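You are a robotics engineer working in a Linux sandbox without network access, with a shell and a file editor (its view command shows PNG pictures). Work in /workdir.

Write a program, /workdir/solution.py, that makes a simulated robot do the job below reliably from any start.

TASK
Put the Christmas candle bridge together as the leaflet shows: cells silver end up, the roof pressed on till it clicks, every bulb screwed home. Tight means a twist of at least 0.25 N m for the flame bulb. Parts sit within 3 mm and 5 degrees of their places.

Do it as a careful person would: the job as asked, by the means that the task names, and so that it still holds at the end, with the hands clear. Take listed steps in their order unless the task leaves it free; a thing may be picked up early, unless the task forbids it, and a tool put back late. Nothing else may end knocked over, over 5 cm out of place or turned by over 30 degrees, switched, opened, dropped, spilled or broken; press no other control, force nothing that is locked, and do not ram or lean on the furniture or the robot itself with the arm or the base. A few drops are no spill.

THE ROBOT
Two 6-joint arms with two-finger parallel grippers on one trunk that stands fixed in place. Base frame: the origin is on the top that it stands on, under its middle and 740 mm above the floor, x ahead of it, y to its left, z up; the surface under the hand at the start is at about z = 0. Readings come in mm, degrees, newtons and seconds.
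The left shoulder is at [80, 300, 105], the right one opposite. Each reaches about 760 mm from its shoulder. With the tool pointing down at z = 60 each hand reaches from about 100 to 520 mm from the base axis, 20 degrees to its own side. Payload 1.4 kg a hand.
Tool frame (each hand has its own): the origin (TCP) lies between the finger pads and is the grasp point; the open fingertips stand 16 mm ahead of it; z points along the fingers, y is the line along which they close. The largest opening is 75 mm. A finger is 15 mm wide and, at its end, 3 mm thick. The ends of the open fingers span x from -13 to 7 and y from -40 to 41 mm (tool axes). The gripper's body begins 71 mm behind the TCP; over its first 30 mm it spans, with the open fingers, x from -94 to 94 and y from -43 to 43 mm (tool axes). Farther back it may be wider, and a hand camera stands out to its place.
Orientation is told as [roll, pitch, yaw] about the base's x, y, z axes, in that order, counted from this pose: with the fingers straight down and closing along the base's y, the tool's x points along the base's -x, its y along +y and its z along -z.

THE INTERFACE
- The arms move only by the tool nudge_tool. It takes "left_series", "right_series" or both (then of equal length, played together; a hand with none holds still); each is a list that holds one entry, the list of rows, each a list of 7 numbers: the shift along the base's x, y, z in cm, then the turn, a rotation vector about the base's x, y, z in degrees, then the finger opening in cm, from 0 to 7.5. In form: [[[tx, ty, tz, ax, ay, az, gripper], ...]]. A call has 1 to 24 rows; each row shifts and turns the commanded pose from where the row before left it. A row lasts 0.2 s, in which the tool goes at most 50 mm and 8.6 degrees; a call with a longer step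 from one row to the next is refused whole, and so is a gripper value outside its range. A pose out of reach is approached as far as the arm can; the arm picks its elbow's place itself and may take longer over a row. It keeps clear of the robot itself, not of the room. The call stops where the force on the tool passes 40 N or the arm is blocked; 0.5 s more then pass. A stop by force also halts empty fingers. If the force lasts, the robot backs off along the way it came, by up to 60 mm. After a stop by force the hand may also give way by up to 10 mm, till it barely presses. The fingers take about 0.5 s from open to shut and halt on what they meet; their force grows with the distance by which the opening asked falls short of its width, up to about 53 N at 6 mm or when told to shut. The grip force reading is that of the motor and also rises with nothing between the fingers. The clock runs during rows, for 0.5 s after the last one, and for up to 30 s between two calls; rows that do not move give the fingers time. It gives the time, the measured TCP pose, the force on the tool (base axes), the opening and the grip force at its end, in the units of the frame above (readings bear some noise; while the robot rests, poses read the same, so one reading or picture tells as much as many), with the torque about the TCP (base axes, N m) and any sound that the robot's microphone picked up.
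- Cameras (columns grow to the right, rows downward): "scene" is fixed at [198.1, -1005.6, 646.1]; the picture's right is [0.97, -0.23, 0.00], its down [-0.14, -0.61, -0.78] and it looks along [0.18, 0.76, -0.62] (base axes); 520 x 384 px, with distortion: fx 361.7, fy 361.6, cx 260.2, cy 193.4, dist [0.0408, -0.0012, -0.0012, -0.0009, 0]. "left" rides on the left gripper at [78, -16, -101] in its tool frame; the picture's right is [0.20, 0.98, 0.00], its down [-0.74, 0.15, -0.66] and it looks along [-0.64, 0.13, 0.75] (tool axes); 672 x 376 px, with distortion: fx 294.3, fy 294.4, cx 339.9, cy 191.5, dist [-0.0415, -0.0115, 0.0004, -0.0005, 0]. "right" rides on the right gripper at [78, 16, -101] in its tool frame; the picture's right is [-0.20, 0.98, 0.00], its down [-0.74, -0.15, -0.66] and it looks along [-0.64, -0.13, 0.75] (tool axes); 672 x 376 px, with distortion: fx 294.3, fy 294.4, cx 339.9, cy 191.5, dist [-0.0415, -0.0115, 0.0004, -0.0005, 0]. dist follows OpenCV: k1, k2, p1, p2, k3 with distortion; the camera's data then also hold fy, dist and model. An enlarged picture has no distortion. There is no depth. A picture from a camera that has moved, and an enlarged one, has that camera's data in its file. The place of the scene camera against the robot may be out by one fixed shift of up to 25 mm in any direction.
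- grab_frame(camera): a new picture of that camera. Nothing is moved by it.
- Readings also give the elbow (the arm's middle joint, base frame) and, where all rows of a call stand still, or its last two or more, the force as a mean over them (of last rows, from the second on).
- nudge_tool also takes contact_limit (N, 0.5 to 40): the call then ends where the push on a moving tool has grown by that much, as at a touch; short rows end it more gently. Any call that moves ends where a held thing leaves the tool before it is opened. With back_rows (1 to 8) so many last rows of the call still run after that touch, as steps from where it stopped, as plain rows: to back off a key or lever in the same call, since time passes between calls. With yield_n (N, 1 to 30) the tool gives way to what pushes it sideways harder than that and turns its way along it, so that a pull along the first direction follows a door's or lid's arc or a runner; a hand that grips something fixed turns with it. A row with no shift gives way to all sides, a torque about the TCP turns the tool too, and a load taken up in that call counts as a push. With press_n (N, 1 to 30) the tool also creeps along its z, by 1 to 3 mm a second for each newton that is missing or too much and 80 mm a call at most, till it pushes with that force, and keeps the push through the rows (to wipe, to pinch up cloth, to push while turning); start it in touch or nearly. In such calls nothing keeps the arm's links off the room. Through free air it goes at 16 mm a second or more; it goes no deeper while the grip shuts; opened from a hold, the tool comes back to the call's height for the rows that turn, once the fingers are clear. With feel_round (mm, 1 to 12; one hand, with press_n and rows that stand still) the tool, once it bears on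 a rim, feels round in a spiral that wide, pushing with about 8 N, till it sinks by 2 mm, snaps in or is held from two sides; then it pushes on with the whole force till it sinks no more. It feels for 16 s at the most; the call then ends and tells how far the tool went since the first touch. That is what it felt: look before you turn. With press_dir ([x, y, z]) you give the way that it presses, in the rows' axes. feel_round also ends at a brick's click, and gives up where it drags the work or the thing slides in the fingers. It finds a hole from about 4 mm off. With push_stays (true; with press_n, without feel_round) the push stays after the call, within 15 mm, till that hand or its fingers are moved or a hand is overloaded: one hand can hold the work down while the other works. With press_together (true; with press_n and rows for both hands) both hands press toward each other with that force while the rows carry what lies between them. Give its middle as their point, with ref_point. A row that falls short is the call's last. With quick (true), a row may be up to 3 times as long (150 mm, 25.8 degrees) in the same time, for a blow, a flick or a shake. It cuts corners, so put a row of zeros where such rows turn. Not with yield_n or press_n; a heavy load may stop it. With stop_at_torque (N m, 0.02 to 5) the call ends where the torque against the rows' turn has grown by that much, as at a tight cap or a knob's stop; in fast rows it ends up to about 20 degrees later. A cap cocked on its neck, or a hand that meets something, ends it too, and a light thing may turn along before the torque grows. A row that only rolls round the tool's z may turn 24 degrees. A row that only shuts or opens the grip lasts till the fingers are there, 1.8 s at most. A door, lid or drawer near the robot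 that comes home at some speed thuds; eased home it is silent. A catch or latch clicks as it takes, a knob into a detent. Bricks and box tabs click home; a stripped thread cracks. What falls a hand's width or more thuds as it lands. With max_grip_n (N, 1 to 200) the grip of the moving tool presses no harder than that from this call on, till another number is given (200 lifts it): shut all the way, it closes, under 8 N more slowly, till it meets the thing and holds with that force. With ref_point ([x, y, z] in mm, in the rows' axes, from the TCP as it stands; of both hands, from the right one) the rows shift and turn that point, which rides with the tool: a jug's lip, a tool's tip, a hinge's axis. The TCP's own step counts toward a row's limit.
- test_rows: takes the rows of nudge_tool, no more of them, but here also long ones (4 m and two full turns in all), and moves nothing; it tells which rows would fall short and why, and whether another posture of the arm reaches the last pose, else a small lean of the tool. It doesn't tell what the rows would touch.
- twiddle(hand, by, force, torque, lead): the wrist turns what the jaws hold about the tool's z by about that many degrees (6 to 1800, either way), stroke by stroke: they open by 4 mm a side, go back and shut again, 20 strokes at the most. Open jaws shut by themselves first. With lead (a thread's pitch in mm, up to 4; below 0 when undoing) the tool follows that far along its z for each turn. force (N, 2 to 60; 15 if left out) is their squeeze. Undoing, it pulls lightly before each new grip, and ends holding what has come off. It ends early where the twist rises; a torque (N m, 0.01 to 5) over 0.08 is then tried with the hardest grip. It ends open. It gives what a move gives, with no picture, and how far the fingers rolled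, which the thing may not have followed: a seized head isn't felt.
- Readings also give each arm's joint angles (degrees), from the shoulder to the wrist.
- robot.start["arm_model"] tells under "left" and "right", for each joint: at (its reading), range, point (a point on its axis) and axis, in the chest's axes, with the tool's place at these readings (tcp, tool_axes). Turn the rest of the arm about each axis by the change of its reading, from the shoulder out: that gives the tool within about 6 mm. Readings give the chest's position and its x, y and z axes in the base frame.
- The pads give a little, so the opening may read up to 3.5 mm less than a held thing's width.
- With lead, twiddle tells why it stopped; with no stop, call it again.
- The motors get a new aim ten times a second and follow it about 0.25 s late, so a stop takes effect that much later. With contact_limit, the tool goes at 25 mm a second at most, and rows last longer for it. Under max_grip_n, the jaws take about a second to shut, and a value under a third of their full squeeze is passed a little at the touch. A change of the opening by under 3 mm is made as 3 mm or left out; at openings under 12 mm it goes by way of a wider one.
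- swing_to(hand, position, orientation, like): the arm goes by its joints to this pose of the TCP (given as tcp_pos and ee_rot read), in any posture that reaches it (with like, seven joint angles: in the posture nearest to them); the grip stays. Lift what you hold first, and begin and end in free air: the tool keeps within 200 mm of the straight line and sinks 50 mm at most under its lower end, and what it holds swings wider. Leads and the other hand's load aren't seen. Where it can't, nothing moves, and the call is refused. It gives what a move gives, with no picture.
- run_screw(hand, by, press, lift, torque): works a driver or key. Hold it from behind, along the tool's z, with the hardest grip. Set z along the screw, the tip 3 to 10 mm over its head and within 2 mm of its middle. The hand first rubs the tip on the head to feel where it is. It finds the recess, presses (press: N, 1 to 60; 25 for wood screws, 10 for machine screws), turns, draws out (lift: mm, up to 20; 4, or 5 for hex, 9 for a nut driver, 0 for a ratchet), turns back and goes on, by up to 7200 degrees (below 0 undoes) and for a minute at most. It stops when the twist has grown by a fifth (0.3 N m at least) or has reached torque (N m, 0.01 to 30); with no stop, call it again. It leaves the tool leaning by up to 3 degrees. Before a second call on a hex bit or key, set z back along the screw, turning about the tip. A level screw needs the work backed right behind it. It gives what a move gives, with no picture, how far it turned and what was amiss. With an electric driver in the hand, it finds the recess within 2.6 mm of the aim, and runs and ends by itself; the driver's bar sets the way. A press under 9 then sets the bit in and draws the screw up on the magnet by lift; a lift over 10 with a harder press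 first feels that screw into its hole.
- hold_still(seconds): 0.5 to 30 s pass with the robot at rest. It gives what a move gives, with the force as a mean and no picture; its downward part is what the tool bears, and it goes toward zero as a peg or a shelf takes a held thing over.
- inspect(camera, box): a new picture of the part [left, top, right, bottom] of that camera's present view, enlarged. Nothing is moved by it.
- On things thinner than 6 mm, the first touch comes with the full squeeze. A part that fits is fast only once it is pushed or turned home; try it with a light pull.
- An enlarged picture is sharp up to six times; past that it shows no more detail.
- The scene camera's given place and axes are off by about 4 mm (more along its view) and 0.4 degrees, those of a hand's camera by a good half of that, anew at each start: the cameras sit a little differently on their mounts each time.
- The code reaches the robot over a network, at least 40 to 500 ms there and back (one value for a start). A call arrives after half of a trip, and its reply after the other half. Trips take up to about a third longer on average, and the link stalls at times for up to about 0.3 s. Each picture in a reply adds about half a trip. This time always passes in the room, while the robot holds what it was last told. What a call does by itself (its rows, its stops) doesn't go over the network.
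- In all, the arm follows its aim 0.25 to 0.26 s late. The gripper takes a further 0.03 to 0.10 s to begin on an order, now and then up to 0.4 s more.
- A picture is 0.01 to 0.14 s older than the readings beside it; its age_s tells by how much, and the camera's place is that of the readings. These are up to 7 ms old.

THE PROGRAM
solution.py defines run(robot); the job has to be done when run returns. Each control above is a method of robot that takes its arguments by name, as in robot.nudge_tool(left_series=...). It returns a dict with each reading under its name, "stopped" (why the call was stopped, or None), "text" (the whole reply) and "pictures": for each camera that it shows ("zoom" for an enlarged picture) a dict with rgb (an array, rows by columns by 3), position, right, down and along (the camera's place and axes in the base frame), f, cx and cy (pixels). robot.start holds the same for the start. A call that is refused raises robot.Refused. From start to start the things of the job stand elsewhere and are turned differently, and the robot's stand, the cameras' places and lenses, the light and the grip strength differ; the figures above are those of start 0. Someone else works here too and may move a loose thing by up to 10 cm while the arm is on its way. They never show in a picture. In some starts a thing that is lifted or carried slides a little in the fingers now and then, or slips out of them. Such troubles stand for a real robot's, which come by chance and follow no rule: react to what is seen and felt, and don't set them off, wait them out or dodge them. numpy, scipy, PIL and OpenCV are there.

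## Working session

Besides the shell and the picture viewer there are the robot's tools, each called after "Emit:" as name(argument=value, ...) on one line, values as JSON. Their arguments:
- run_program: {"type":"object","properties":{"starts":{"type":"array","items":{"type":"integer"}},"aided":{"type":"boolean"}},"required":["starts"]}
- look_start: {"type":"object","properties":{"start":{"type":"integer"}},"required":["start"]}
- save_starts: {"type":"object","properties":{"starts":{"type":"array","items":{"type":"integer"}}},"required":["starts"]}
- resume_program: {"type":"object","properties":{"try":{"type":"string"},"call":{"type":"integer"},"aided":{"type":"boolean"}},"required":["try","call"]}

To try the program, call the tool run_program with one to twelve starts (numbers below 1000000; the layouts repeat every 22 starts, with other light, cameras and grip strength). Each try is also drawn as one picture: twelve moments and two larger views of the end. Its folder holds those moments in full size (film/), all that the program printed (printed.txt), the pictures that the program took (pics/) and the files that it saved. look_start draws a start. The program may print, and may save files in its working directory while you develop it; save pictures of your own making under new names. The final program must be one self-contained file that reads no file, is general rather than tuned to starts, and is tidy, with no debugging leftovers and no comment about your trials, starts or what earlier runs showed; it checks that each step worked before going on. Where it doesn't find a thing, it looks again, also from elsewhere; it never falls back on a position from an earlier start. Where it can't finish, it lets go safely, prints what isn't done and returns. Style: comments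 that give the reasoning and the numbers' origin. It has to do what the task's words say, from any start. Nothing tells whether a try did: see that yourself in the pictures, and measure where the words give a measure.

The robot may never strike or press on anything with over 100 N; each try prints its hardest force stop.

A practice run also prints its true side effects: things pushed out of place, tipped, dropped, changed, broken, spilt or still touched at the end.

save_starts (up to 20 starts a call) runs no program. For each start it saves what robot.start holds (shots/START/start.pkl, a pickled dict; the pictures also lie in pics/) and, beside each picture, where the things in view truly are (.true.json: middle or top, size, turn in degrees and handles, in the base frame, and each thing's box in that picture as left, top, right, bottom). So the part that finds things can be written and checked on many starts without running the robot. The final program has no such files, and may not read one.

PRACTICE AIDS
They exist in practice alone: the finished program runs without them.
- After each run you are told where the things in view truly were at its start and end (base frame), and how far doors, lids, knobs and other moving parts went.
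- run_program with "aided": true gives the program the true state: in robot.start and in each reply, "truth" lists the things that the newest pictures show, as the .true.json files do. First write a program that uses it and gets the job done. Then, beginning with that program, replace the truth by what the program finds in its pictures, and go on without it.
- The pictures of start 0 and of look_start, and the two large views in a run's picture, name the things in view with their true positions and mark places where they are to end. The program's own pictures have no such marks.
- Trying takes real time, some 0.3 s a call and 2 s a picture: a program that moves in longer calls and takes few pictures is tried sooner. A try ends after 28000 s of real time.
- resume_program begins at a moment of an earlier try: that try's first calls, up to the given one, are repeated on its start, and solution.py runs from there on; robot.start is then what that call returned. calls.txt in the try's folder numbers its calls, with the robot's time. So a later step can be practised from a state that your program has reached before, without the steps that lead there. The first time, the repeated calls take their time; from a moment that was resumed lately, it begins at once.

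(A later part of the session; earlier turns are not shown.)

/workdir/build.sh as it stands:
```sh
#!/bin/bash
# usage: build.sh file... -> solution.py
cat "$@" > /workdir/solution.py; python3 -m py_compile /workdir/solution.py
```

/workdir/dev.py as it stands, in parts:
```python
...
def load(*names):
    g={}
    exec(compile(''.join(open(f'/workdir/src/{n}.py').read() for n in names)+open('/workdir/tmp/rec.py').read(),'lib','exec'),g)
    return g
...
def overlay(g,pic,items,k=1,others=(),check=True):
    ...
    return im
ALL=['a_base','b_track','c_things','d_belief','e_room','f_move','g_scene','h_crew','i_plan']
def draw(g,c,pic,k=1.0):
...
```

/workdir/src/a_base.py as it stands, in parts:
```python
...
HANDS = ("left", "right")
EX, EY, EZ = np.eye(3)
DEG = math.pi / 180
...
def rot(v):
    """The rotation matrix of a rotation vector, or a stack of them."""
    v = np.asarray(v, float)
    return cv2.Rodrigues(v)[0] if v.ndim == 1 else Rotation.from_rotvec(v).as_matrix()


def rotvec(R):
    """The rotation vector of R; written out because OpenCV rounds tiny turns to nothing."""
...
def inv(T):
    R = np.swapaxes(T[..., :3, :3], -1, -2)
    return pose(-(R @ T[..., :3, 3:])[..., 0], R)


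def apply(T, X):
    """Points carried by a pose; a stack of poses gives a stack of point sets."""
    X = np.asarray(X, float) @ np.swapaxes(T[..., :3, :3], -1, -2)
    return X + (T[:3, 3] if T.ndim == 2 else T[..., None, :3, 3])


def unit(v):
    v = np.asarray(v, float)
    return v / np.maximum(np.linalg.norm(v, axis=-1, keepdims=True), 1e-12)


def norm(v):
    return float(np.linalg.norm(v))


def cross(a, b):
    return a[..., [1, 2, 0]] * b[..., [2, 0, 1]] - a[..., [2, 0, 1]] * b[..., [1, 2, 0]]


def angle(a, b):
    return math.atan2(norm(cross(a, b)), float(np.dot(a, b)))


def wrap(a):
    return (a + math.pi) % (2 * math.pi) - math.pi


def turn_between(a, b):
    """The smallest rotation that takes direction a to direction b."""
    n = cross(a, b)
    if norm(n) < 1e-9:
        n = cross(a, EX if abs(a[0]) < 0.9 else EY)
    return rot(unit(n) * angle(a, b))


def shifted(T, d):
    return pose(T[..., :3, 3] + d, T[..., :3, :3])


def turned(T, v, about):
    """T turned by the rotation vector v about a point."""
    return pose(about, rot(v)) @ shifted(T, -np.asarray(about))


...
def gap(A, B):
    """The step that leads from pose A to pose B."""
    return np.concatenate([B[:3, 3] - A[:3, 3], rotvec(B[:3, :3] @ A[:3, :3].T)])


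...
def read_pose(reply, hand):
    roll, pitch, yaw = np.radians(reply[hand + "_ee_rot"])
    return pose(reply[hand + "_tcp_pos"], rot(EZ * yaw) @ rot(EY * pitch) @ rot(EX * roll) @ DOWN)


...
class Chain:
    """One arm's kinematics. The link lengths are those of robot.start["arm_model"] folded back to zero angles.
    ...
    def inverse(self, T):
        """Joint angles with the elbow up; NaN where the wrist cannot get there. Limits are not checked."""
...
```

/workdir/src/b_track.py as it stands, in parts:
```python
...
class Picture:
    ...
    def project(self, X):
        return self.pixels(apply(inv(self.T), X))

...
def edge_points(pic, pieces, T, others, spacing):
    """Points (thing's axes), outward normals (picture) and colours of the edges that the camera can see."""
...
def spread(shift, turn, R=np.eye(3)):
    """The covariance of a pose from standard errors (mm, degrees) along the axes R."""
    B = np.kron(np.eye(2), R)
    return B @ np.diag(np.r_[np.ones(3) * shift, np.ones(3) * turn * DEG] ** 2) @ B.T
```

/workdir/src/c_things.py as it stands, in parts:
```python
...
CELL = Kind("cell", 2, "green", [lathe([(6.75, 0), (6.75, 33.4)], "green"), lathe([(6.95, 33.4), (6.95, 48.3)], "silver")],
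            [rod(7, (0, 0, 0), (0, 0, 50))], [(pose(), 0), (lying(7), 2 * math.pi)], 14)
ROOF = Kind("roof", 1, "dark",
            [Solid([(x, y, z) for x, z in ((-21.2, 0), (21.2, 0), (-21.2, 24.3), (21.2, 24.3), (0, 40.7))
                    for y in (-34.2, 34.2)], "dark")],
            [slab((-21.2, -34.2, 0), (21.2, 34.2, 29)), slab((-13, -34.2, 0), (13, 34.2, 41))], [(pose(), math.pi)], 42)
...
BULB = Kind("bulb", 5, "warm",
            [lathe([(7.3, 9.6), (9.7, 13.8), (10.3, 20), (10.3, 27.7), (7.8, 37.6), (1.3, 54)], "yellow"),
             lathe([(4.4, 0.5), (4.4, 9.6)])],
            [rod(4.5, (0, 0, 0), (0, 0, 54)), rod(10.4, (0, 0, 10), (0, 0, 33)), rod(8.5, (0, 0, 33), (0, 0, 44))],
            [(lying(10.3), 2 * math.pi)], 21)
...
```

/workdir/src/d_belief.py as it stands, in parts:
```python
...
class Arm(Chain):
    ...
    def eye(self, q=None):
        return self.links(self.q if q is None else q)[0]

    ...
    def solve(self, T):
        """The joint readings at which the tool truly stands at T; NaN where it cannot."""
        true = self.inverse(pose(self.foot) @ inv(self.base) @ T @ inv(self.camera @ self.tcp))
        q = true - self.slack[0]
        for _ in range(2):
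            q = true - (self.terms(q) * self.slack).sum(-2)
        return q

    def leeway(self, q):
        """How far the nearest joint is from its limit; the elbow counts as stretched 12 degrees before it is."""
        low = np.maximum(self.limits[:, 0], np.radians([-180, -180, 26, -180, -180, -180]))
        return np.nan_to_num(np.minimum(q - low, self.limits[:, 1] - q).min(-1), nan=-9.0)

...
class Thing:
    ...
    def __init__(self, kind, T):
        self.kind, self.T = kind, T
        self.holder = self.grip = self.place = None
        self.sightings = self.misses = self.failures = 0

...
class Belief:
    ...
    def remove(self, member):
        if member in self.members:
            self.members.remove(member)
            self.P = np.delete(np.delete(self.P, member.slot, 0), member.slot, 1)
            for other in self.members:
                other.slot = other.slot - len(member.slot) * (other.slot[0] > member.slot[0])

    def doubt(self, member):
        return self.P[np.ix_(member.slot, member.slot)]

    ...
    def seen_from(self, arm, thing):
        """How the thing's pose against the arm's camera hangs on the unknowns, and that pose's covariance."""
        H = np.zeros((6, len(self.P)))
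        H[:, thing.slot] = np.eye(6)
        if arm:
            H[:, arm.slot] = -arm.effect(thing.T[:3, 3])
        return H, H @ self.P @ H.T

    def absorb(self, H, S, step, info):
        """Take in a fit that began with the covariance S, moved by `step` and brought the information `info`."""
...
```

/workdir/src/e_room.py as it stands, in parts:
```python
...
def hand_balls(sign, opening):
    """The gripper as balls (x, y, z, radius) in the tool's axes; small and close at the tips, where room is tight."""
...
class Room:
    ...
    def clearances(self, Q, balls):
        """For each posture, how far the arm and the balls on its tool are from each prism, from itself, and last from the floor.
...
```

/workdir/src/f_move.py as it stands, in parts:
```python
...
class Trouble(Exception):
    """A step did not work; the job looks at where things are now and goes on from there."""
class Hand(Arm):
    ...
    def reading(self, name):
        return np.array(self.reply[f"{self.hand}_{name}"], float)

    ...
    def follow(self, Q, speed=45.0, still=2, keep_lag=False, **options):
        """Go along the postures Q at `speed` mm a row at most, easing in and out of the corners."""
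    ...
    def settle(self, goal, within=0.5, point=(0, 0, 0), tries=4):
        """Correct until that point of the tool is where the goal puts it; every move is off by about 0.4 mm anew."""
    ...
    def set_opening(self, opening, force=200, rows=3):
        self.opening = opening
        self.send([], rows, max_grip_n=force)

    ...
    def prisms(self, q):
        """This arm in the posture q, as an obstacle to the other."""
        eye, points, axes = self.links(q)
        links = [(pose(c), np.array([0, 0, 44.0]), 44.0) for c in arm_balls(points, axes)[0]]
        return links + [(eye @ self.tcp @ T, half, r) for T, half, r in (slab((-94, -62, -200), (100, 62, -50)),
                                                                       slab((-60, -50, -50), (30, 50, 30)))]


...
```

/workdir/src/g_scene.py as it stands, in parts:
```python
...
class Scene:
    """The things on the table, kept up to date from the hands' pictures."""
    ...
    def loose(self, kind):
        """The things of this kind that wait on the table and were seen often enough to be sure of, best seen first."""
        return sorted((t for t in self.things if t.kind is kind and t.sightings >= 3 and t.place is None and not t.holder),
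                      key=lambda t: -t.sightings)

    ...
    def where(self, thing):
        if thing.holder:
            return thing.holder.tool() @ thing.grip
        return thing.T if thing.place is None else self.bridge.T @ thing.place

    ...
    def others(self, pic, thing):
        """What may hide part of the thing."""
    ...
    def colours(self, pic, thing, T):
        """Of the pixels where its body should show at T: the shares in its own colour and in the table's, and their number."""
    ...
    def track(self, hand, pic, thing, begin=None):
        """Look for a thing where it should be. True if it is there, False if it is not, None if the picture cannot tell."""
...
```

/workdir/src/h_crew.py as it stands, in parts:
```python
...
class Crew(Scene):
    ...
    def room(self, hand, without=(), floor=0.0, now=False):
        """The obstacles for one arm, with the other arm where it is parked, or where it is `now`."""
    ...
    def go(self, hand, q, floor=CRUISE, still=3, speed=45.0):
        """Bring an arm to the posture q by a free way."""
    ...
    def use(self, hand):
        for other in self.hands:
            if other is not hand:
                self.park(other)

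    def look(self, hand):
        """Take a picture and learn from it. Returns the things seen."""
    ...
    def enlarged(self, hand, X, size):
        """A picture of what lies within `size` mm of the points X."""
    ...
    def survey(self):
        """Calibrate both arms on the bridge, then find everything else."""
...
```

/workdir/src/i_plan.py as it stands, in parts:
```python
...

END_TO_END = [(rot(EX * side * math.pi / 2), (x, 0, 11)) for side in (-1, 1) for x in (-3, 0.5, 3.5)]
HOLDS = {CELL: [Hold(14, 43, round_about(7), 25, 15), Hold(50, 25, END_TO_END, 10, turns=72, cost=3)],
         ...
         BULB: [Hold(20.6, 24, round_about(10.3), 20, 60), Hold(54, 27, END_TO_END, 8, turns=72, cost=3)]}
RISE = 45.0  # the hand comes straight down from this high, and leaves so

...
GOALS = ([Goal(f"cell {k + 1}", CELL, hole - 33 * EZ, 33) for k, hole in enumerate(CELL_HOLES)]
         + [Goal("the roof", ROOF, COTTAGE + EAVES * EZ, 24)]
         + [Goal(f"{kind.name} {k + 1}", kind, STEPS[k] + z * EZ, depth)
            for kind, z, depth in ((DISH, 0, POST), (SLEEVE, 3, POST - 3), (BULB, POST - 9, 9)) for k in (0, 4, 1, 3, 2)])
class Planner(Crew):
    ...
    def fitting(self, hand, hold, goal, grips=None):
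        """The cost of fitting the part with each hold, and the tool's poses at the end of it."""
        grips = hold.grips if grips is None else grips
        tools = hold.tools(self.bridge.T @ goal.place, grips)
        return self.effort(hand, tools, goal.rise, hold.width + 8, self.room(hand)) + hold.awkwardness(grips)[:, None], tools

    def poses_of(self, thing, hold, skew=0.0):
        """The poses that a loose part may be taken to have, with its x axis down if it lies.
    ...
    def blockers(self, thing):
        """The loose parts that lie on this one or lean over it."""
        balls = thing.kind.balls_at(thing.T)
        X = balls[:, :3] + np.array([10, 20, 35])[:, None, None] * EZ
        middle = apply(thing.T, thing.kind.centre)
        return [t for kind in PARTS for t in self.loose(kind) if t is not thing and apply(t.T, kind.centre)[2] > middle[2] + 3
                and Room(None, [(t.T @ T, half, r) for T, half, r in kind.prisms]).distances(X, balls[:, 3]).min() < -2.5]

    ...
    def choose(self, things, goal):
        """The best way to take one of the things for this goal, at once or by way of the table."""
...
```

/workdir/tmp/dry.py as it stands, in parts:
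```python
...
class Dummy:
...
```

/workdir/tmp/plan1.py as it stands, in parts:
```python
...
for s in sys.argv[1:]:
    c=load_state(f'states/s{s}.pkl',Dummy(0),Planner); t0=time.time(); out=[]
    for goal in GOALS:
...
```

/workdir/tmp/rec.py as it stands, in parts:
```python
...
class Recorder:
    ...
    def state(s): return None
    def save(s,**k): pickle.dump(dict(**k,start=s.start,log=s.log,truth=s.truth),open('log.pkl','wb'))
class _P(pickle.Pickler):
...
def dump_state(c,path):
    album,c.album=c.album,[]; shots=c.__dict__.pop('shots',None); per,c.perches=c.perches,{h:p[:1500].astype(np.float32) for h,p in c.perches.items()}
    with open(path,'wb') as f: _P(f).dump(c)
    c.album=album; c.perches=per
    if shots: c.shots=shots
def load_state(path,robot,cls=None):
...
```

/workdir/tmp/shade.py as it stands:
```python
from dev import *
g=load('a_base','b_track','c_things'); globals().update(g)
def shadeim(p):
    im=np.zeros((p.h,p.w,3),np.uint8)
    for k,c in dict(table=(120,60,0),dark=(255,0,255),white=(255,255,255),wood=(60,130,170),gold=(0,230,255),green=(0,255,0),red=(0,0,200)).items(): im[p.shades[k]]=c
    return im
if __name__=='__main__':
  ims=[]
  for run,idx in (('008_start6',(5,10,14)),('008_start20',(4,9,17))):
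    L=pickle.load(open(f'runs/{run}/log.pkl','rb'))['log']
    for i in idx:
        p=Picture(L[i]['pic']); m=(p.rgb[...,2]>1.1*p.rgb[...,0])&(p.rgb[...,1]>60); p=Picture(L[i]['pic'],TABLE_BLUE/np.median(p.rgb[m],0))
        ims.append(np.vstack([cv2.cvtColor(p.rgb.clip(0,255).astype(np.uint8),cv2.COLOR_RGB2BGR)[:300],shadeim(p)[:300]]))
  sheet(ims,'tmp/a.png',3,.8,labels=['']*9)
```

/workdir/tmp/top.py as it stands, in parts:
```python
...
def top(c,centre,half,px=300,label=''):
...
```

```bash
cd /workdir && cat > tmp/plan2.py <<'EOF'
from rs import *
for s,X in [(1,(440,-679)),(20,(745,-410)),(20,(722,-587)),(20,(652,-379)),(2,(345,-363))]:
  c=load_state(f'states/s{s}.pkl',Dummy(0),Planner); t=min(c.loose(BULB),key=lambda t:norm(t.T[:2,3]-X)); hand=c.hands[1]
  for hold in HOLDS[BULB]:
    p=apply(t.T,hold.point); az=math.atan2(p[1]+300,p[0]-80)
    print(s,p.round(),'r',round(norm(p[:2]-(80,-300))),'axis-az',round(wrap(math.atan2(t.T[1,2],t.T[0,2])-az)/DEG),'tilt',round(angle(t.T[:3,2],EZ)/DEG),hold.width)
    for sk in (0,12,22,32):
        P=c.poses_of(t,hold,sk*DEG)
        if not len(P): continue
        tools=hold.tools(P); op=hold.width+12+25*sk*DEG; room=c.room(hand,[t])
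        Q=hand.solve(tools); lee=hand.leeway(Q)/DEG; ok=(np.abs(tools[...,2,1])<.36)&(tools[...,2,2]<.3)&(lee>2.5)
        msg=f'   sk{sk} ik {ok.sum()}'
        if ok.any():
            B=hand_balls(hand.sign,op); cl=room.clearances(Q[ok],B); k=cl.min(1).argmax(); j=cl[k].argmin(); Tt=tools[ok][k]
            ib=np.argmin([room.clearances(Q[ok][k][None],np.repeat(b[None],4,0))[0,j] for b in B])
            msg+=f' best clear {cl[k,j]:.1f} vs {(inv(room.prisms[j][0])[:3,3].round(),room.prisms[j][1]) if j<len(room.prisms) else j-len(room.prisms)} ball {B[ib]} lean {angle(Tt[:3,2],-EZ)/DEG:.0f} slant {Tt[2,1]:.2f} q {np.degrees(Q[ok][k]).round()}'
        print(msg)
EOF
./py tmp/plan2.py
```

```text
1 [ 430. -701.   10.] r 532 axis-az -67 tilt 90 20.6
   sk0 ik 58 best clear 1.9 vs (array([ 386., -645.,    9.]), array([ 20. , 117. ,   8.9])) ball [ 5.44 17.86 14.5   1.56] lean 20 slant 0.00 q [ -37.   67.   31.   78.  109. -104.]
   sk12 ik 83 best clear -0.9 vs (array([ 386., -645.,    9.]), array([ 20. , 117. ,   8.9])) ball [ 4.43 21.49  1.    2.57] lean 11 slant -0.17 q [ -45.   60.   38.   73.   83. -100.]
   sk22 ik 84 best clear -1.2 vs 2 ball [ 5.44 22.66 14.5   1.56] lean 14 slant -0.17 q [-46.  62.  34.  73.  80. -91.]
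   sk32 ik 97 best clear -1.5 vs 2 ball [ 5.44 24.84 14.5   1.56] lean 18 slant -0.17 q [-47.  60.  38.  69.  77. -82.]
1 [ 428. -704.   10.] r 533 axis-az -67 tilt 90 54
   sk0 ik 44 best clear -0.9 vs (array([ 386., -645.,    9.]), array([ 20. , 117. ,   8.9])) ball [  4.43 -35.57   1.     2.57] lean 25 slant -0.00 q [-49.  55.  48.  54.  80. -24.]
20 [ 723. -399.   10.] r 651 axis-az 161 tilt 90 20.6
   sk0 ik 58 best clear -2.9 vs 2 ball [  5.44 -17.86  14.5    1.56] lean 48 slant 0.34 q [-10.  65.  41.  26.  91.  24.]
   sk12 ik 116 best clear -0.7 vs 2 ball [  5.44 -20.48  14.5    1.56] lean 51 slant 0.17 q [ -5.  67.  38.  28. 112.  28.]
   sk22 ik 108 best clear -4.6 vs 2 ball [  5.44 -22.66  14.5    1.56] lean 48 slant 0.34 q [ -6.  67.  37.  31. 110.  42.]
   sk32 ik 96 best clear -8.5 vs (array([ 659., -440.,    9.]), array([ 20. , 117. ,   8.9])) ball [  84.   16. -108.   18.] lean 51 slant 0.17 q [-13.  71.  30.  32.  72.  -7.]
20 [ 721. -398.   10.] r 648 axis-az 161 tilt 90 54
   sk0 ik 0
20 [ 699. -594.   10.] r 686 axis-az -135 tilt 90 20.6
   sk0 ik 27 best clear -31.0 vs 2 ball [  84.   16. -108.   18.] lean 62 slant -0.34 q [-30.  74.  32.  19.  59. -46.]
   sk12 ik 44 best clear -25.0 vs (array([ 565., -598.,   15.]), array([19.2, 32.2, 14.5])) ball [  84.   16. -108.   18.] lean 57 slant -0.34 q [-27.  71.  35.  18.  75. -38.]
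   sk22 ik 48 best clear -25.0 vs (array([ 565., -598.,   15.]), array([19.2, 32.2, 14.5])) ball [  84.   16. -108.   18.] lean 57 slant -0.34 q [-24.  69.  40.  15.  85. -31.]
   sk32 ik 50 best clear -19.3 vs 2 ball [  84.   16. -108.   18.] lean 57 slant -0.34 q [-22.  70.  37.  15.  95. -25.]
20 [ 696. -595.   11.] r 684 axis-az -135 tilt 90 54
   sk0 ik 14 best clear -71.2 vs 2 ball [  84.   16. -108.   18.] lean 80 slant -0.00 q [-13.  80.  32.  -5. 148.  12.]
20 [ 636. -362.   10.] r 559 axis-az 139 tilt 90 20.6
   sk0 ik 66 best clear -4.0 vs (array([ 659., -440.,    9.]), array([ 20. , 117. ,   8.9])) ball [  4.95 -18.35   8.     2.05] lean 46 slant -0.17 q [  3.  60.  45.  47. 130.  34.]
   sk12 ik 130 best clear -4.0 vs (array([ 659., -440.,    9.]), array([ 20. , 117. ,   8.9])) ball [  4.95 -20.97   8.     2.05] lean 30 slant 0.00 q [ -3.  63.  35.  56. 107.  26.]
   sk22 ik 154 best clear -4.6 vs (array([ 659., -440.,    9.]), array([ 20. , 117. ,   8.9])) ball [  4.43 -23.67   1.     2.57] lean 31 slant 0.17 q [ -2.  63.  35.  60. 115.  62.]
   sk32 ik 117 best clear -4.6 vs (array([ 659., -440.,    9.]), array([ 20. , 117. ,   8.9])) ball [  4.43 -25.85   1.     2.57] lean 31 slant 0.17 q [-8. 55. 50. 43. 87.  8.]
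20 [ 634. -360.   10.] r 557 axis-az 139 tilt 90 54
   sk0 ik 38 best clear -1.4 vs (array([ 659., -440.,    9.]), array([ 20. , 117. ,   8.9])) ball [ 4.43 35.57  1.    2.57] lean 40 slant 0.00 q [-12.  59.  44.  51.  60. -50.]
2 [ 343. -387.   10.] r 277 axis-az -76 tilt 90 20.6
   sk0 ik 187 best clear -3.6 vs (array([ 376., -334.,    9.]), array([ 20. , 117. ,   8.9])) ball [  5.44 -17.86  14.5    1.56] lean 20 slant -0.34 q [  -9.   -7.  140.   26.   90. -100.]
   sk12 ik 373 best clear -3.9 vs 2 ball [  5.44 -20.48  14.5    1.56] lean 40 slant 0.34 q [ -1.  -1. 134.  36. 130. 103.]
   sk22 ik 357 best clear -4.0 vs (array([ 376., -334.,    9.]), array([ 20. , 117. ,   8.9])) ball [ -3.2  -23.15   8.     2.05] lean 22 slant -0.17 q [  4.  16. 118.  47. 114. -63.]
   sk32 ik 331 best clear -4.0 vs (array([ 376., -334.,    9.]), array([ 20. , 117. ,   8.9])) ball [ -3.2  -25.33   8.     2.05] lean 22 slant -0.17 q [  2.  20. 112.  52. 113. -54.]
2 [ 343. -390.   10.] r 278 axis-az -75 tilt 90 54
   sk0 ik 56 best clear 0.7 vs (array([ 376., -334.,    9.]), array([ 20. , 117. ,   8.9])) ball [-11.35  35.05   8.     2.05] lean 35 slant 0.00 q [-21. -10. 143.  12.  82. -19.]
```

```bash
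cd /workdir && head -5 runs/015_start5/calls.txt | cut -c1-220; tail -3 runs/015_start5/calls.txt | cut -c1-220; ./py - <<'EOF'
from dev import *
D=pickle.load(open('runs/015_start5/log.pkl','rb')); print(len(D['log'])); r=[l for l in D['log'] if l[0]=='nudge_tool'][-1][2]; print(r.keys()); print(r['text'])
EOF
```

```text
1 2.7 s nudge_tool
2 5.4 s nudge_tool
3 9.2 s nudge_tool
4 9.4 s grab_frame
5 12.9 s nudge_tool
53 123.0 s nudge_tool
54 125.3 s nudge_tool
55 125.4 s grab_frame
55
dict_keys(['stopped', 'text', 't', 'left_tcp_pos', 'left_ee_rot', 'left_ft_force', 'left_mean force', 'left_ft_torque', 'left_finger_gap', 'left_finger_force', 'left_joint angles', 'left_elbow', 'right_tcp_pos', 'right_ee_rot', 'right_ft_force', 'right_mean force', 'right_ft_torque', 'right_finger_gap', 'right_finger_force', 'right_joint angles', 'right_elbow', "right joints allow a turn about the tool's z of", 'chest position', 'chest axes', 'truth', 'pictures'])
t: 125.3
left_tcp_pos: [133.8, 582.8, 231.4]
left_ee_rot: [0.4, -20.6, 75.4]
left_ft_force: [0.3, -1.0, -0.6]
left_mean force: [0.32, -0.63, -0.03]
left_ft_torque: [0.01, -0.04, 0.01]
left_finger_gap: 0.0
left_finger_force: 42.0
left_joint angles: [-75.2, -0.3, 0.0, 80.1, 79.7, 90.4, 0.2]
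left_elbow: [64.8, 318.1, 369.0]
right_tcp_pos: [388.0, -624.3, 229.1]
right_ee_rot: [15.5, 44.8, -153.8]
right_ft_force: [-0.5, 1.6, -1.8]
right_mean force: [0.13, -0.4, -0.89]
right_ft_torque: [-0.08, -0.02, 0.0]
right_finger_gap: 0.0
right_finger_force: 46.0
right_joint angles: [-62.8, 20.6, 0.0, 76.7, 60.5, 47.7, 106.1]
right_elbow: [112.0, -400.1, 351.9]
right joints allow a turn about the tool's z of: [10.0, -230.0]
chest position: [0.1, -0.1, 105.1]
chest axes: [[1.0, 0.0, 0.0], [0.0, 1.0, 0.0], [0.0, 0.0, 1.0]]
```

```bash
cd /workdir && python3 - <<'EOF'
s=open('src/i_plan.py').read()
s=s.replace("RISE = 45.0","RISE = 35.0")
s=s.replace("END_TO_END = [(rot(EX * side * math.pi / 2), (x, 0, 11)) for side in (-1, 1) for x in (-3, 0.5, 3.5)]",
"END_TO_END = [(rot(EX * side * math.pi / 2) @ rot(EZ * askew * DEG), (x, 0, 12)) for side in (-1, 1)\n              for x, askew in ((-3.5, 0), (0, 0), (4, 0), (0, -8), (0, 8))]")
open('src/i_plan.py','w').write(s)
s=open('src/d_belief.py').read()
s=s.replace("self.holder = self.grip = self.place = None","self.holder = self.grip = self.grip_doubt = self.hold = self.place = None")
open('src/d_belief.py','w').write(s)
EOF
cat > src/j_hand.py <<'EOF'


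# ---------------------------------------------------------------- taking a part and putting it down

def in_axes(cov, R):
    """The covariance of a pose, told in axes in which its present axes are R."""
    B = np.kron(np.eye(2), R)
    return B @ cov @ B.T


class Handler(Planner):

    def straight(self, hand, goal, speed=30.0, **options):
        """Move the tool along a straight line. Returns why it stopped short, or None."""
        Q = hand.line(hand.tool(), goal)
        if hand.leeway(Q).min() < 0.5 * DEG:
            raise Trouble("the way is out of reach")
        self.parked.discard(hand)
        return hand.follow(Q, speed, keep_lag=True, **options)

    def peer(self, hand, thing):
        """Look closely at a loose thing. True if it is there."""
        pic = self.enlarged(hand, apply(thing.T, thing.kind.centre), thing.kind.radius + 6)
        return bool(self.track(hand, pic, thing))

    def watch(self, hand, pic):
        """Fit the part in the hand. True if the picture bears it out."""
        thing, tool = hand.load, hand.tool()
        S = in_axes(thing.grip_doubt, tool[:3, :3])
        fit = self.fit(pic, thing, S)
        if fit.hits < 12 or fit.share < 0.55:
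            return False
        thing.grip = inv(tool) @ fit.T
        thing.grip_doubt = in_axes(np.linalg.inv(np.linalg.inv(S) + fit.info), tool[:3, :3].T)
        return True

    def take(self, hand, thing, hold, part, tool):
        """Pick a thing up; `part` and `tool` are the poses, in its axes, that it and the tool have once the fingers are shut."""
        self.use(hand)
        skew = math.asin(min(abs((inv(tool)[:3, :3] @ (EY if thing.kind is ROOF else EZ))[1]), 1)) * (hold.liked is not None)
        hand.set_opening(min(hold.width + 12 + 25 * min(skew, math.pi / 2 - skew), 75), rows=1)
        self.go(hand, hand.solve(shifted(thing.T @ tool, RISE * EZ)))
        before = thing.T
        if thing not in self.look(hand) or norm(gap(before, thing.T)[:3]) > 8:
            raise Trouble(f"the {thing.kind.name} is not where it was")
        self.peer(hand, thing)
        if self.straight(hand, thing.T @ tool):
            raise Trouble("the fingers met something")
        self.peer(hand, thing)
        hand.settle(thing.T @ tool, 1.0)
        hand.set_opening(0, hold.force)
        grip = inv(hand.tool()) @ thing.T @ part
        # The pads bring the part to their middle and turn it until it lies along them.
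        point = apply(grip, hold.point)
        if hold.liked is not None:
            line = grip[:3, :3] @ (inv(part) @ tool)[:3, 1] if thing.kind is ROOF else EY - grip[:3, 2] * grip[1, 2]
            grip = turned(grip, rotvec(turn_between(unit(line), EY)), point)
        self.belief.remove(thing)
        thing.holder, thing.hold, thing.grip, hand.load = hand, hold, shifted(grip, -point[1] * EY), thing
        thing.grip_doubt = self.sliding(thing, 1.2, 3)
        self.straight(hand, shifted(hand.tool(), RISE * EZ))

    def sliding(self, thing, shift, turn):
        """The covariance of a held part's pose after it has slid and turned between the pads by about so much."""
        arm = -thing.grip[:3, :3] @ thing.hold.point
        turns = np.array([EX * 0.3, EY, EZ * 0.3]) * turn * DEG
        if thing.kind is not ROOF:
            turns = turns - np.outer(turns @ thing.grip[:3, 2], thing.grip[:3, 2])
        steps = np.vstack([np.c_[np.diag([shift, 0.4 * shift, shift]), np.zeros((3, 3))], np.c_[cross(turns, arm), turns]])
        return steps.T @ steps + spread(0.01, 0.01)
EOF
sed -i "s/'h_crew','i_plan'\]/'h_crew','i_plan','j_hand']/" dev.py
cat > tmp/dbg.py <<'EOF'

# ---- development only
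def _draw(c,pic,things,k=1.0):
    im=cv2.resize(cv2.cvtColor(pic.rgb.clip(0,255).astype(np.uint8),cv2.COLOR_RGB2BGR),None,fx=k,fy=k)
    for t in things:
        X,uv,n,o=edge_points(pic,t.kind.pieces,c.where(t),c.others(pic,t),8)
        for p in uv: cv2.circle(im,tuple(np.round(((p+.5)*k-.5)*8).astype(int).tolist()),10,(0,255,0) if t is not c.bridge else (255,255,0),-1,cv2.LINE_AA,shift=3)
    return im
def snapshot(c,pic,things,name):
    cv2.imwrite(f'd{len(c.robot.log)+c.robot.first:04d}_{name}.jpg',_draw(c,pic,things))
def f2(v,n=2): return np.round(np.asarray(v,float),n).tolist()
def say(c,*a): print(f'[{len(c.robot.log)+c.robot.first}]',*a)
def status(h): return f"F{f2(h.reading('ft_force'),1)} M{f2(h.reading('ft_torque'))} gap {h.reading('finger_gap')} gf {h.reading('finger_force')} stop {h.reply['stopped']} "+' '.join(f'{k}={v}' for k,v in h.reply.items() if 'sound' in k or 'heard' in k)
def checkpoint(c):
    n=len(c.robot.log)+c.robot.first; dump_state(c,f'state{n}.pkl'); print('checkpoint',n)
def begin(robot,cls,resume=None):
    R=Recorder(robot); R.first=0
    if resume is None or robot.start['t']==0: c=cls(R)
    else:
        R.first=resume[1]; c=load_state(f'/workdir/runs/{resume[0]}/state{resume[1]}.pkl',R,cls)
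    R.state=lambda:{h.hand:h.q for h in c.hands}
    return c
EOF
cat > tmp/e1.py <<'EOF'
def aim_at(c,hand,goal,turn,h): return shifted(c.bridge.T@goal.place@turn@inv(hand.load.grip),h*c.bridge.T[:3,2])
def miss(c,hand,goal):
    M=inv(c.bridge.T@goal.place)@c.where(hand.load); return M[:3,3],np.degrees(M[:2,2])
def close_look(c,hand,goal,name):
    t=hand.load; mouth=apply(c.bridge.T@goal.place,goal.depth*EZ)
    pic=c.enlarged(hand,[mouth,apply(c.where(t),t.kind.centre)],max(t.kind.radius*.8,16))
    ok=c.watch(hand,pic)
    H,S=c.belief.seen_from(hand,c.bridge); fit=c.fit(pic,c.bridge,S)
    if fit.hits>=10 and fit.share>.5: c.belief.absorb(H,S,gap(c.bridge.T,fit.T),fit.info); pic.T=hand.eye()
    snapshot(c,pic,[t,c.bridge],name); p,tilt=miss(c,hand,goal)
    say(c,name,'held',ok,'bridge',fit.hits,round(fit.share,2),'miss',f2(p),'tilt',f2(tilt,1),'sd',f2(np.sqrt(np.diag(t.grip_doubt))*[1,1,1,57,57,57]))
def fetch(c,goal):
    best,st=c.choose([t for t in c.loose(goal.kind) if not c.blockers(t)],goal); cost,hand,t,hold,P,G=best
    say(c,goal.name,'cost',round(cost,1),hand.hand,t.T[:3,3].round())
    c.take(hand,t,hold,P,G); say(c,'taken',status(hand)); g0=t.grip
    pic=c.enlarged(hand,apply(c.where(t),t.kind.centre),t.kind.radius+4); ok=c.watch(hand,pic); snapshot(c,pic,[t],'held'); say(c,'held',ok,f2(gap(g0,t.grip)*[1,1,1,57,57,57]))
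    return hand
def hover(c,hand,goal):
    t=hand.load; cost,tools=c.fitting(hand,t.hold,goal,inv(t.grip)[None]); k=cost[0].argmin(); turn=t.hold.turns[k]; say(c,'fit cost',cost.min())
    c.go(hand,hand.solve(aim_at(c,hand,goal,turn,goal.rise))); c.look(hand); t.grip_doubt=t.grip_doubt+c.sliding(t,.5,1); close_look(c,hand,goal,'hover')
    for i in range(5):
        c.straight(hand,aim_at(c,hand,goal,turn,goal.depth+3)); say(c,'  by readings',f2(miss(c,hand,goal)[0])); close_look(c,hand,goal,'near')
        if norm(miss(c,hand,goal)[0][:2])<.35: break
    return turn
def lower(c,hand,goal,turn,hs,look=()):
    for h in hs:
        c.straight(hand,aim_at(c,hand,goal,turn,h),10); say(c,'h',h,f2(miss(c,hand,goal)[0]),status(hand))
        if h in look: hand.load.grip_doubt=hand.load.grip_doubt+c.sliding(hand.load,1.5,2); close_look(c,hand,goal,'low')
        if hand.reply['stopped'] or miss(c,hand,goal)[0][2]-h>4: break
def release(c,hand,goal):
    t=hand.load; hand.set_opening(t.hold.width+8); t.holder=hand.load=None; t.place=goal.place; say(c,'released',status(hand))
    c.straight(hand,shifted(hand.tool(),RISE*EZ)); pic=c.enlarged(hand,apply(c.where(t),t.kind.centre),t.kind.radius+14)
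    fit=c.fit(pic,t,spread(2,2)); snapshot(c,pic,[t,c.bridge],'done'); say(c,'done',fit.hits,round(fit.share,2),f2((inv(c.where(t))@fit.T)[:3,3]))
EOF
cat > tmp/m1.py <<'EOF'
def run(robot):
    c=begin(robot,Handler)
    try:
        c.survey(); checkpoint(c)
        for goal in GOALS[:2]:
            hand=fetch(c,goal); turn=hover(c,hand,goal); checkpoint(c)
            lower(c,hand,goal,turn,[31,28,20,10,5,2,0,-2,-4],(28,2,-4)); release(c,hand,goal); checkpoint(c)
    except Exception: traceback.print_exc()
    c.robot.save()
EOF
cat > b.sh <<'EOF'
#!/bin/bash
cd /workdir; ./build.sh src/[a-z]_*.py tmp/rec.py tmp/dbg.py "$@"
EOF
chmod +x b.sh; ls src; ./b.sh tmp/e1.py tmp/m1.py
```

```text
a_base.py
b_track.py
c_things.py
d_belief.py
e_room.py
f_move.py
g_scene.py
h_crew.py
i_plan.py
j_hand.py
```

Emit:
run_program(starts=[5,12], aided=true)

```text
start 5: the program ran to its end; ended at 105 s after 49 calls; force stops 0; side effects: none; picture: runs/016_start5/film.png
truly, at the start (base frame, mm): drip dish middle [299.0, 280.0, 6.0], turned -161.0 degrees; candle sleeve middle [565.0, 71.0, 31.0], turned -169.0 degrees; drip dish middle [76.0, 112.0, 6.0], turned -167.0 degrees; drip dish middle [465.0, 284.0, 6.0], turned -132.0 degrees; candle sleeve middle [375.0, 37.0, 43.0], turned -52.0 degrees; drip dish middle [570.0, 40.0, 6.0], turned -117.0 degrees; candle sleeve middle [375.0, 316.0, 31.0], turned 56.0 degrees; drip dish middle [223.0, 56.0, 6.0], turned -65.0 degrees; candle sleeve middle [229.0, 114.0, 31.0], turned 30.0 degrees; green cell middle [128.0, -111.0, 25.0], turned -48.0 degrees; green cell middle [246.0, -271.0, 25.0], turned -98.0 degrees; flame bulb middle [182.0, -379.0, 10.0], turned 45.0 degrees; flame bulb middle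 [377.0, -682.0, 10.0], turned -23.0 degrees; flame bulb middle [388.0, -741.0, 10.0], turned -162.0 degrees; flame bulb middle [319.0, -449.0, 10.0], turned 155.0 degrees; flame bulb middle [458.0, -700.0, 10.0], turned -51.0 degrees
truly, at the end (base frame, mm): drip dish middle [299.0, 280.0, 6.0], turned -161.0 degrees; candle sleeve middle [565.0, 71.0, 31.0], turned -169.0 degrees; drip dish middle [76.0, 112.0, 6.0], turned -167.0 degrees; candle sleeve middle [281.0, -26.0, 31.0], turned -70.0 degrees; drip dish middle [465.0, 284.0, 6.0], turned -132.0 degrees; candle sleeve middle [375.0, 37.0, 43.0], turned -52.0 degrees; drip dish middle [570.0, 40.0, 6.0], turned -117.0 degrees; candle sleeve middle [375.0, 316.0, 31.0], turned 56.0 degrees; drip dish middle [223.0, 56.0, 6.0], turned -65.0 degrees; candle sleeve middle [229.0, 114.0, 31.0], turned 30.0 degrees; green cell middle [128.0, -111.0, 25.0], turned -48.0 degrees; green cell middle [246.0, -271.0, 25.0], turned -98.0 degrees; flame bulb middle [182.0, -379.0, 10.0], turned 45.0 degrees; flame bulb middle [377.0, -682.0, 10.0], turned -23.0 degrees; flame bulb middle [388.0, -741.0, 10.0], turned -162.0 degrees; flame bulb middle [319.0, -449.0, 10.0], turned 155.0 degrees
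checkpoint 46
[46] cell 1 cost 0.9 right [ 128. -113.   -0.]
Traceback (most recent call last):
  File "solution.py", line 1888, in run
    hand=fetch(c,goal); turn=hover(c,hand,goal); checkpoint(c)
  File "solution.py", line 1864, in fetch
    c.take(hand,t,hold,P,G); say(c,'taken',status(hand)); g0=t.grip
    ~~~~~~^^^^^^^^^^^^^^^^^
  File "solution.py", line 1768, in take
    raise Trouble(f"the {thing.kind.name} is not where it was")
<run_path>.Trouble: the cell is not where it was

start 12: the program ran to its end; ended at 133 s after 63 calls; force stops 0; side effects: none; picture: runs/016_start12/film.png
truly, at the start (base frame, mm): drip dish middle [499.0, 310.0, 6.0], turned -133.0 degrees; candle sleeve middle [332.0, 181.0, 31.0], turned -169.0 degrees; drip dish middle [158.0, 64.0, 6.0], turned 21.0 degrees; candle sleeve middle [320.0, 400.0, 31.0], turned -101.0 degrees; drip dish middle [255.0, 61.0, 6.0], turned -110.0 degrees; candle sleeve middle [228.0, 293.0, 31.0], turned -63.0 degrees; drip dish middle [82.0, 169.0, 6.0], turned -144.0 degrees; candle sleeve middle [327.0, 355.0, 10.0], turned 90.0 degrees; drip dish middle [209.0, -119.0, 6.0], turned 167.0 degrees; candle sleeve middle [370.0, 245.0, 43.0], turned -37.0 degrees; green cell middle [189.0, -312.0, 25.0], turned -136.0 degrees; flame bulb middle [338.0, -611.0, 10.0], turned -89.0 degrees; flame bulb middle [433.0, -611.0, 10.0], turned 155.0 degrees; flame bulb middle [483.0, -409.0, 10.0], turned 142.0 degrees; flame bulb middle [340.0, -359.0, 10.0], turned 55.0 degrees; flame bulb middle [480.0, -459.0, 10.0], turned 180.0 degrees
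truly, at the end (base frame, mm): drip dish middle [499.0, 310.0, 6.0], turned -133.0 degrees; candle sleeve middle [332.0, 181.0, 31.0], turned -169.0 degrees; drip dish middle [158.0, 64.0, 6.0], turned 21.0 degrees; candle sleeve middle [320.0, 400.0, 31.0], turned -101.0 degrees; drip dish middle [255.0, 61.0, 6.0], turned -110.0 degrees; candle sleeve middle [228.0, 293.0, 31.0], turned -63.0 degrees; drip dish middle [82.0, 169.0, 6.0], turned -144.0 degrees; candle sleeve middle [327.0, 355.0, 10.0], turned 90.0 degrees; drip dish middle [209.0, -119.0, 6.0], turned 167.0 degrees; candle sleeve middle [370.0, 245.0, 43.0], turned -37.0 degrees; green cell middle [247.0, -204.0, 25.0], turned -133.0 degrees; green cell middle [189.0, -312.0, 25.0], turned -136.0 degrees; flame bulb middle [338.0, -611.0, 10.0], turned -89.0 degrees; flame bulb middle [433.0, -611.0, 10.0], turned 155.0 degrees; flame bulb middle [483.0, -409.0, 10.0], turned 142.0 degrees; flame bulb middle [340.0, -359.0, 10.0], turned 55.0 degrees
Traceback (most recent call last):
  File "solution.py", line 1886, in run
    c.survey(); checkpoint(c)
    ~~~~~~~~^^
  File "solution.py", line 1512, in survey
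    self.search(lambda: all(len(self.loose(kind)) >= kind.count for kind in PARTS))
    ~~~~~~~~~~~^^^^^^^^^^^^^^^^^^^^^^^^^^^^^^^^^^^^^^^^^^^^^^^^^^^^^^^^^^^^^^^^^^^^
  File "solution.py", line 1460, in search
    self.go(hand, q, 110)
    ~~~~~~~^^^^^^^^^^^^^^
  File "solution.py", line 1347, in go
    stop = hand.follow(np.array(way[1:]), speed, still)
  File "solution.py", line 1016, in follow
    return self.send(in_short_steps(self.aim, aims), still, **options)
                     ~~~~~~~~~~~~~~^^^^^^^^^^^^^^^^
  File "solution.py", line 1055, in in_short_steps
    count = int(max(norm(step[:3]) / 49, norm(step[3:]) / (8.4 * DEG))) + 1
            ~~~^^^^^^^^^^^^^^^^^^^^^^^^^^^^^^^^^^^^^^^^^^^^^^^^^^^^^^^^
ValueError: cannot convert float NaN to integer
```

```bash
cd /workdir && ls runs/016_start5/pics | tail -3; ./py - <<'EOF'
from dev import *
g=load(*ALL); globals().update(g)
D=pickle.load(open('runs/016_start12/log.pkl','rb'))
for n,k,r,Q in D['log'][-4:]: print(n,list(k),r['left_joint angles'],r['right_joint angles'],r['stopped'],Q and {a:np.degrees(b).round() for a,b in Q.items()})
r=D['log'][-2][2]
for h in HANDS: print(np.degrees(Chain(D['start'],h).inverse(read_pose(r,h))))
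print(D['start']['arm_model']['left'])
EOF
cp runs/016_start5/pics/$(ls runs/016_start5/pics | grep png | tail -1) tmp/a.png
```

```text
060_right.png
064_right.json
064_right.png
nudge_tool ['right_series'] [-75.3, -0.3, 0.0, 79.6, 80.2, 90.1, 0.0] [61.5, 13.4, 0.0, 51.3, 82.3, 118.2, 108.9] None NoneTraceback (most recent call last):
  File "<stdin>", line 4, in <module>
KeyError: 'left_joint angles'
```

View /workdir/tmp/a.png

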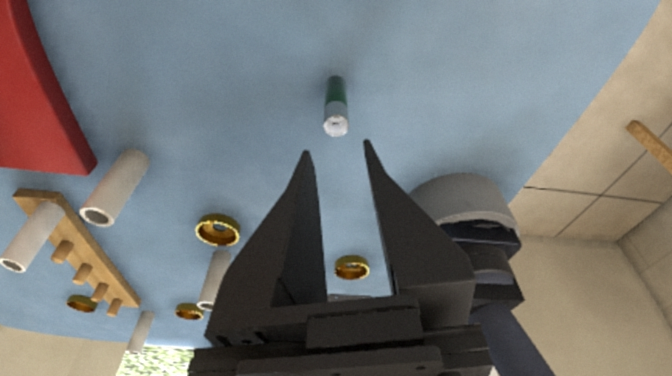

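```bash
cd /workdir && cat > tmp/rp.py <<'EOF'
# offline replay of a logged try with the present code: G=prog(); c=resume(G,run,checkpoint)
from dev import *
import traceback
class End(Exception): pass
class Replay:
    class Refused(Exception): pass
    def __init__(s,run,at=0):
        s.D=pickle.load(open(f'/workdir/runs/{run}/log.pkl','rb')); s.first=s.D.get('first',0); s.n=max(at-s.first,0); s.start=s.D['start'] if s.n==0 else s.D['log'][s.n-1][2]
    def __getattr__(s,name):
        def f(**k):
            if s.n>=len(s.D['log']): raise End('log ends')
            n,kk,r,_=s.D['log'][s.n]
            if n!=name: raise End(f'call {s.n+s.first+1}: {name} instead of {n}')
            s.n+=1; return r
        return f
def prog(*extra):
    g={}; fs=sorted(glob.glob('/workdir/src/[a-z]_*.py'))+['/workdir/tmp/rec.py','/workdir/tmp/dbg.py']+['/workdir/'+e for e in extra]
    src=''.join(open(f).read() for f in fs); open('/tmp/lib.py','w').write(src); exec(compile(src,'/tmp/lib.py','exec'),g); os.makedirs('/tmp/dry',exist_ok=True); os.chdir('/tmp/dry'); return g
def resume(g,run,at,cls,src=None):
    R=g['Recorder'](Replay(run,at)); R.first=at
    c=g[cls](R) if at==0 else g['load_state'](f'/workdir/runs/{src or run}/state{at}.pkl',R,g[cls]); return c
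EOF
sed -i "s/def save(s,\*\*k): pickle.dump(dict(\*\*k,/def save(s,**k): pickle.dump(dict(**k,first=s.__dict__.get('first',0),/" tmp/rec.py
cat > tmp/d1.py <<'EOF'
from rp import *
g=prog('tmp/e1.py'); globals().update(g)
c=resume(g,'016_start5',46,'Handler')
t=[t for t in c.loose(CELL) if t.T[0,3]<150][0]; print(t.T,np.sqrt(np.diag(c.belief.doubt(t))))
old=Scene.track
def track(s,hand,pic,thing,begin=None):
    if thing is t:
        H,S=s.belief.seen_from(hand,thing); fit=s.fit(pic,thing,S,begin); step=gap(thing.T,fit.T); print('sd',np.sqrt(np.diag(S)),fit.hits,fit.share,s.colours(pic,thing,fit.T),step,step@np.linalg.solve(S,step))
        im=overlay(g,pic,[(CELL.pieces,fit.T)],4)[200:650,1100:1600]; im2=overlay(g,pic,[(CELL.pieces,thing.T)],4)[200:650,1100:1600]; cv2.imwrite('/workdir/tmp/a.png',np.hstack([im2,im]))
        u,v=pic.project(apply(fit.T,(0,0,15))).astype(int); print(pic.rgb[v,u-8:u+9].round().astype(int).tolist())
    return old(s,hand,pic,thing,begin)
Scene.track=track
try: fetch(c,GOALS[0])
except Exception: traceback.print_exc()
c=resume(g,'016_start12',0,'Handler')
try: c.survey()
except Exception as e:
    for h in c.hands: print(np.degrees(h.q),np.degrees(h.inverse(h.aim)),h.reading('joint angles'))
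EOF
./py tmp/d1.py 2>&1 | tail -22
```

```text
Traceback (most recent call last):
  File "/workdir/tmp/d1.py", line 13, in <module>
    try: fetch(c,GOALS[0])
         ~~~~~^^^^^^^^^^^^
  File "/tmp/lib.py", line 1864, in fetch
    c.take(hand,t,hold,P,G); say(c,'taken',status(hand)); g0=t.grip
    ~~~~~~^^^^^^^^^^^^^^^^^
  File "/tmp/lib.py", line 1768, in take
    raise Trouble(f"the {thing.kind.name} is not where it was")
Trouble: the cell is not where it was
[[   1.     -0.      0.    128.44]
 [   0.      1.     -0.   -112.69]
 [  -0.      0.      1.     -0.04]
 [   0.      0.      0.      1.  ]] [5.83 5.89 0.21 0.   0.   0.  ]
[46] cell 1 cost 0.9 right [ 128. -113.   -0.]
sd [0.56 0.64 0.53 0.01 0.   0.01] 24 0.5217391304347826 (np.float64(0.5294117647058824), np.float64(0.4), 510) [ 0.41 -0.27 -0.22  0.   -0.    0.  ] 0.7834397354886248
[[43, 64, 66], [39, 59, 58], [34, 54, 52], [33, 54, 51], [30, 51, 48], [28, 51, 48], [29, 53, 47], [32, 55, 49], [30, 55, 48], [31, 55, 49], [33, 56, 49], [33, 58, 53], [34, 59, 53], [36, 64, 58], [40, 65, 61], [41, 65, 62], [46, 70, 69]]
[-75.22  -0.03  79.66  80.31  89.81   1.17] [-75.23  -0.33  79.92  79.36  90.59  -0.6 ] [-75.3  -0.1   0.   79.5  80.3  89.9   1.1]
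[ 61.6   13.49  51.43  82.35 118.07 108.97] [ -6.59 -13.28 103.84  73.82  72.09  91.97] [ 32.2  42.2   0.   17.9  53.6 156.3  91.7]
```

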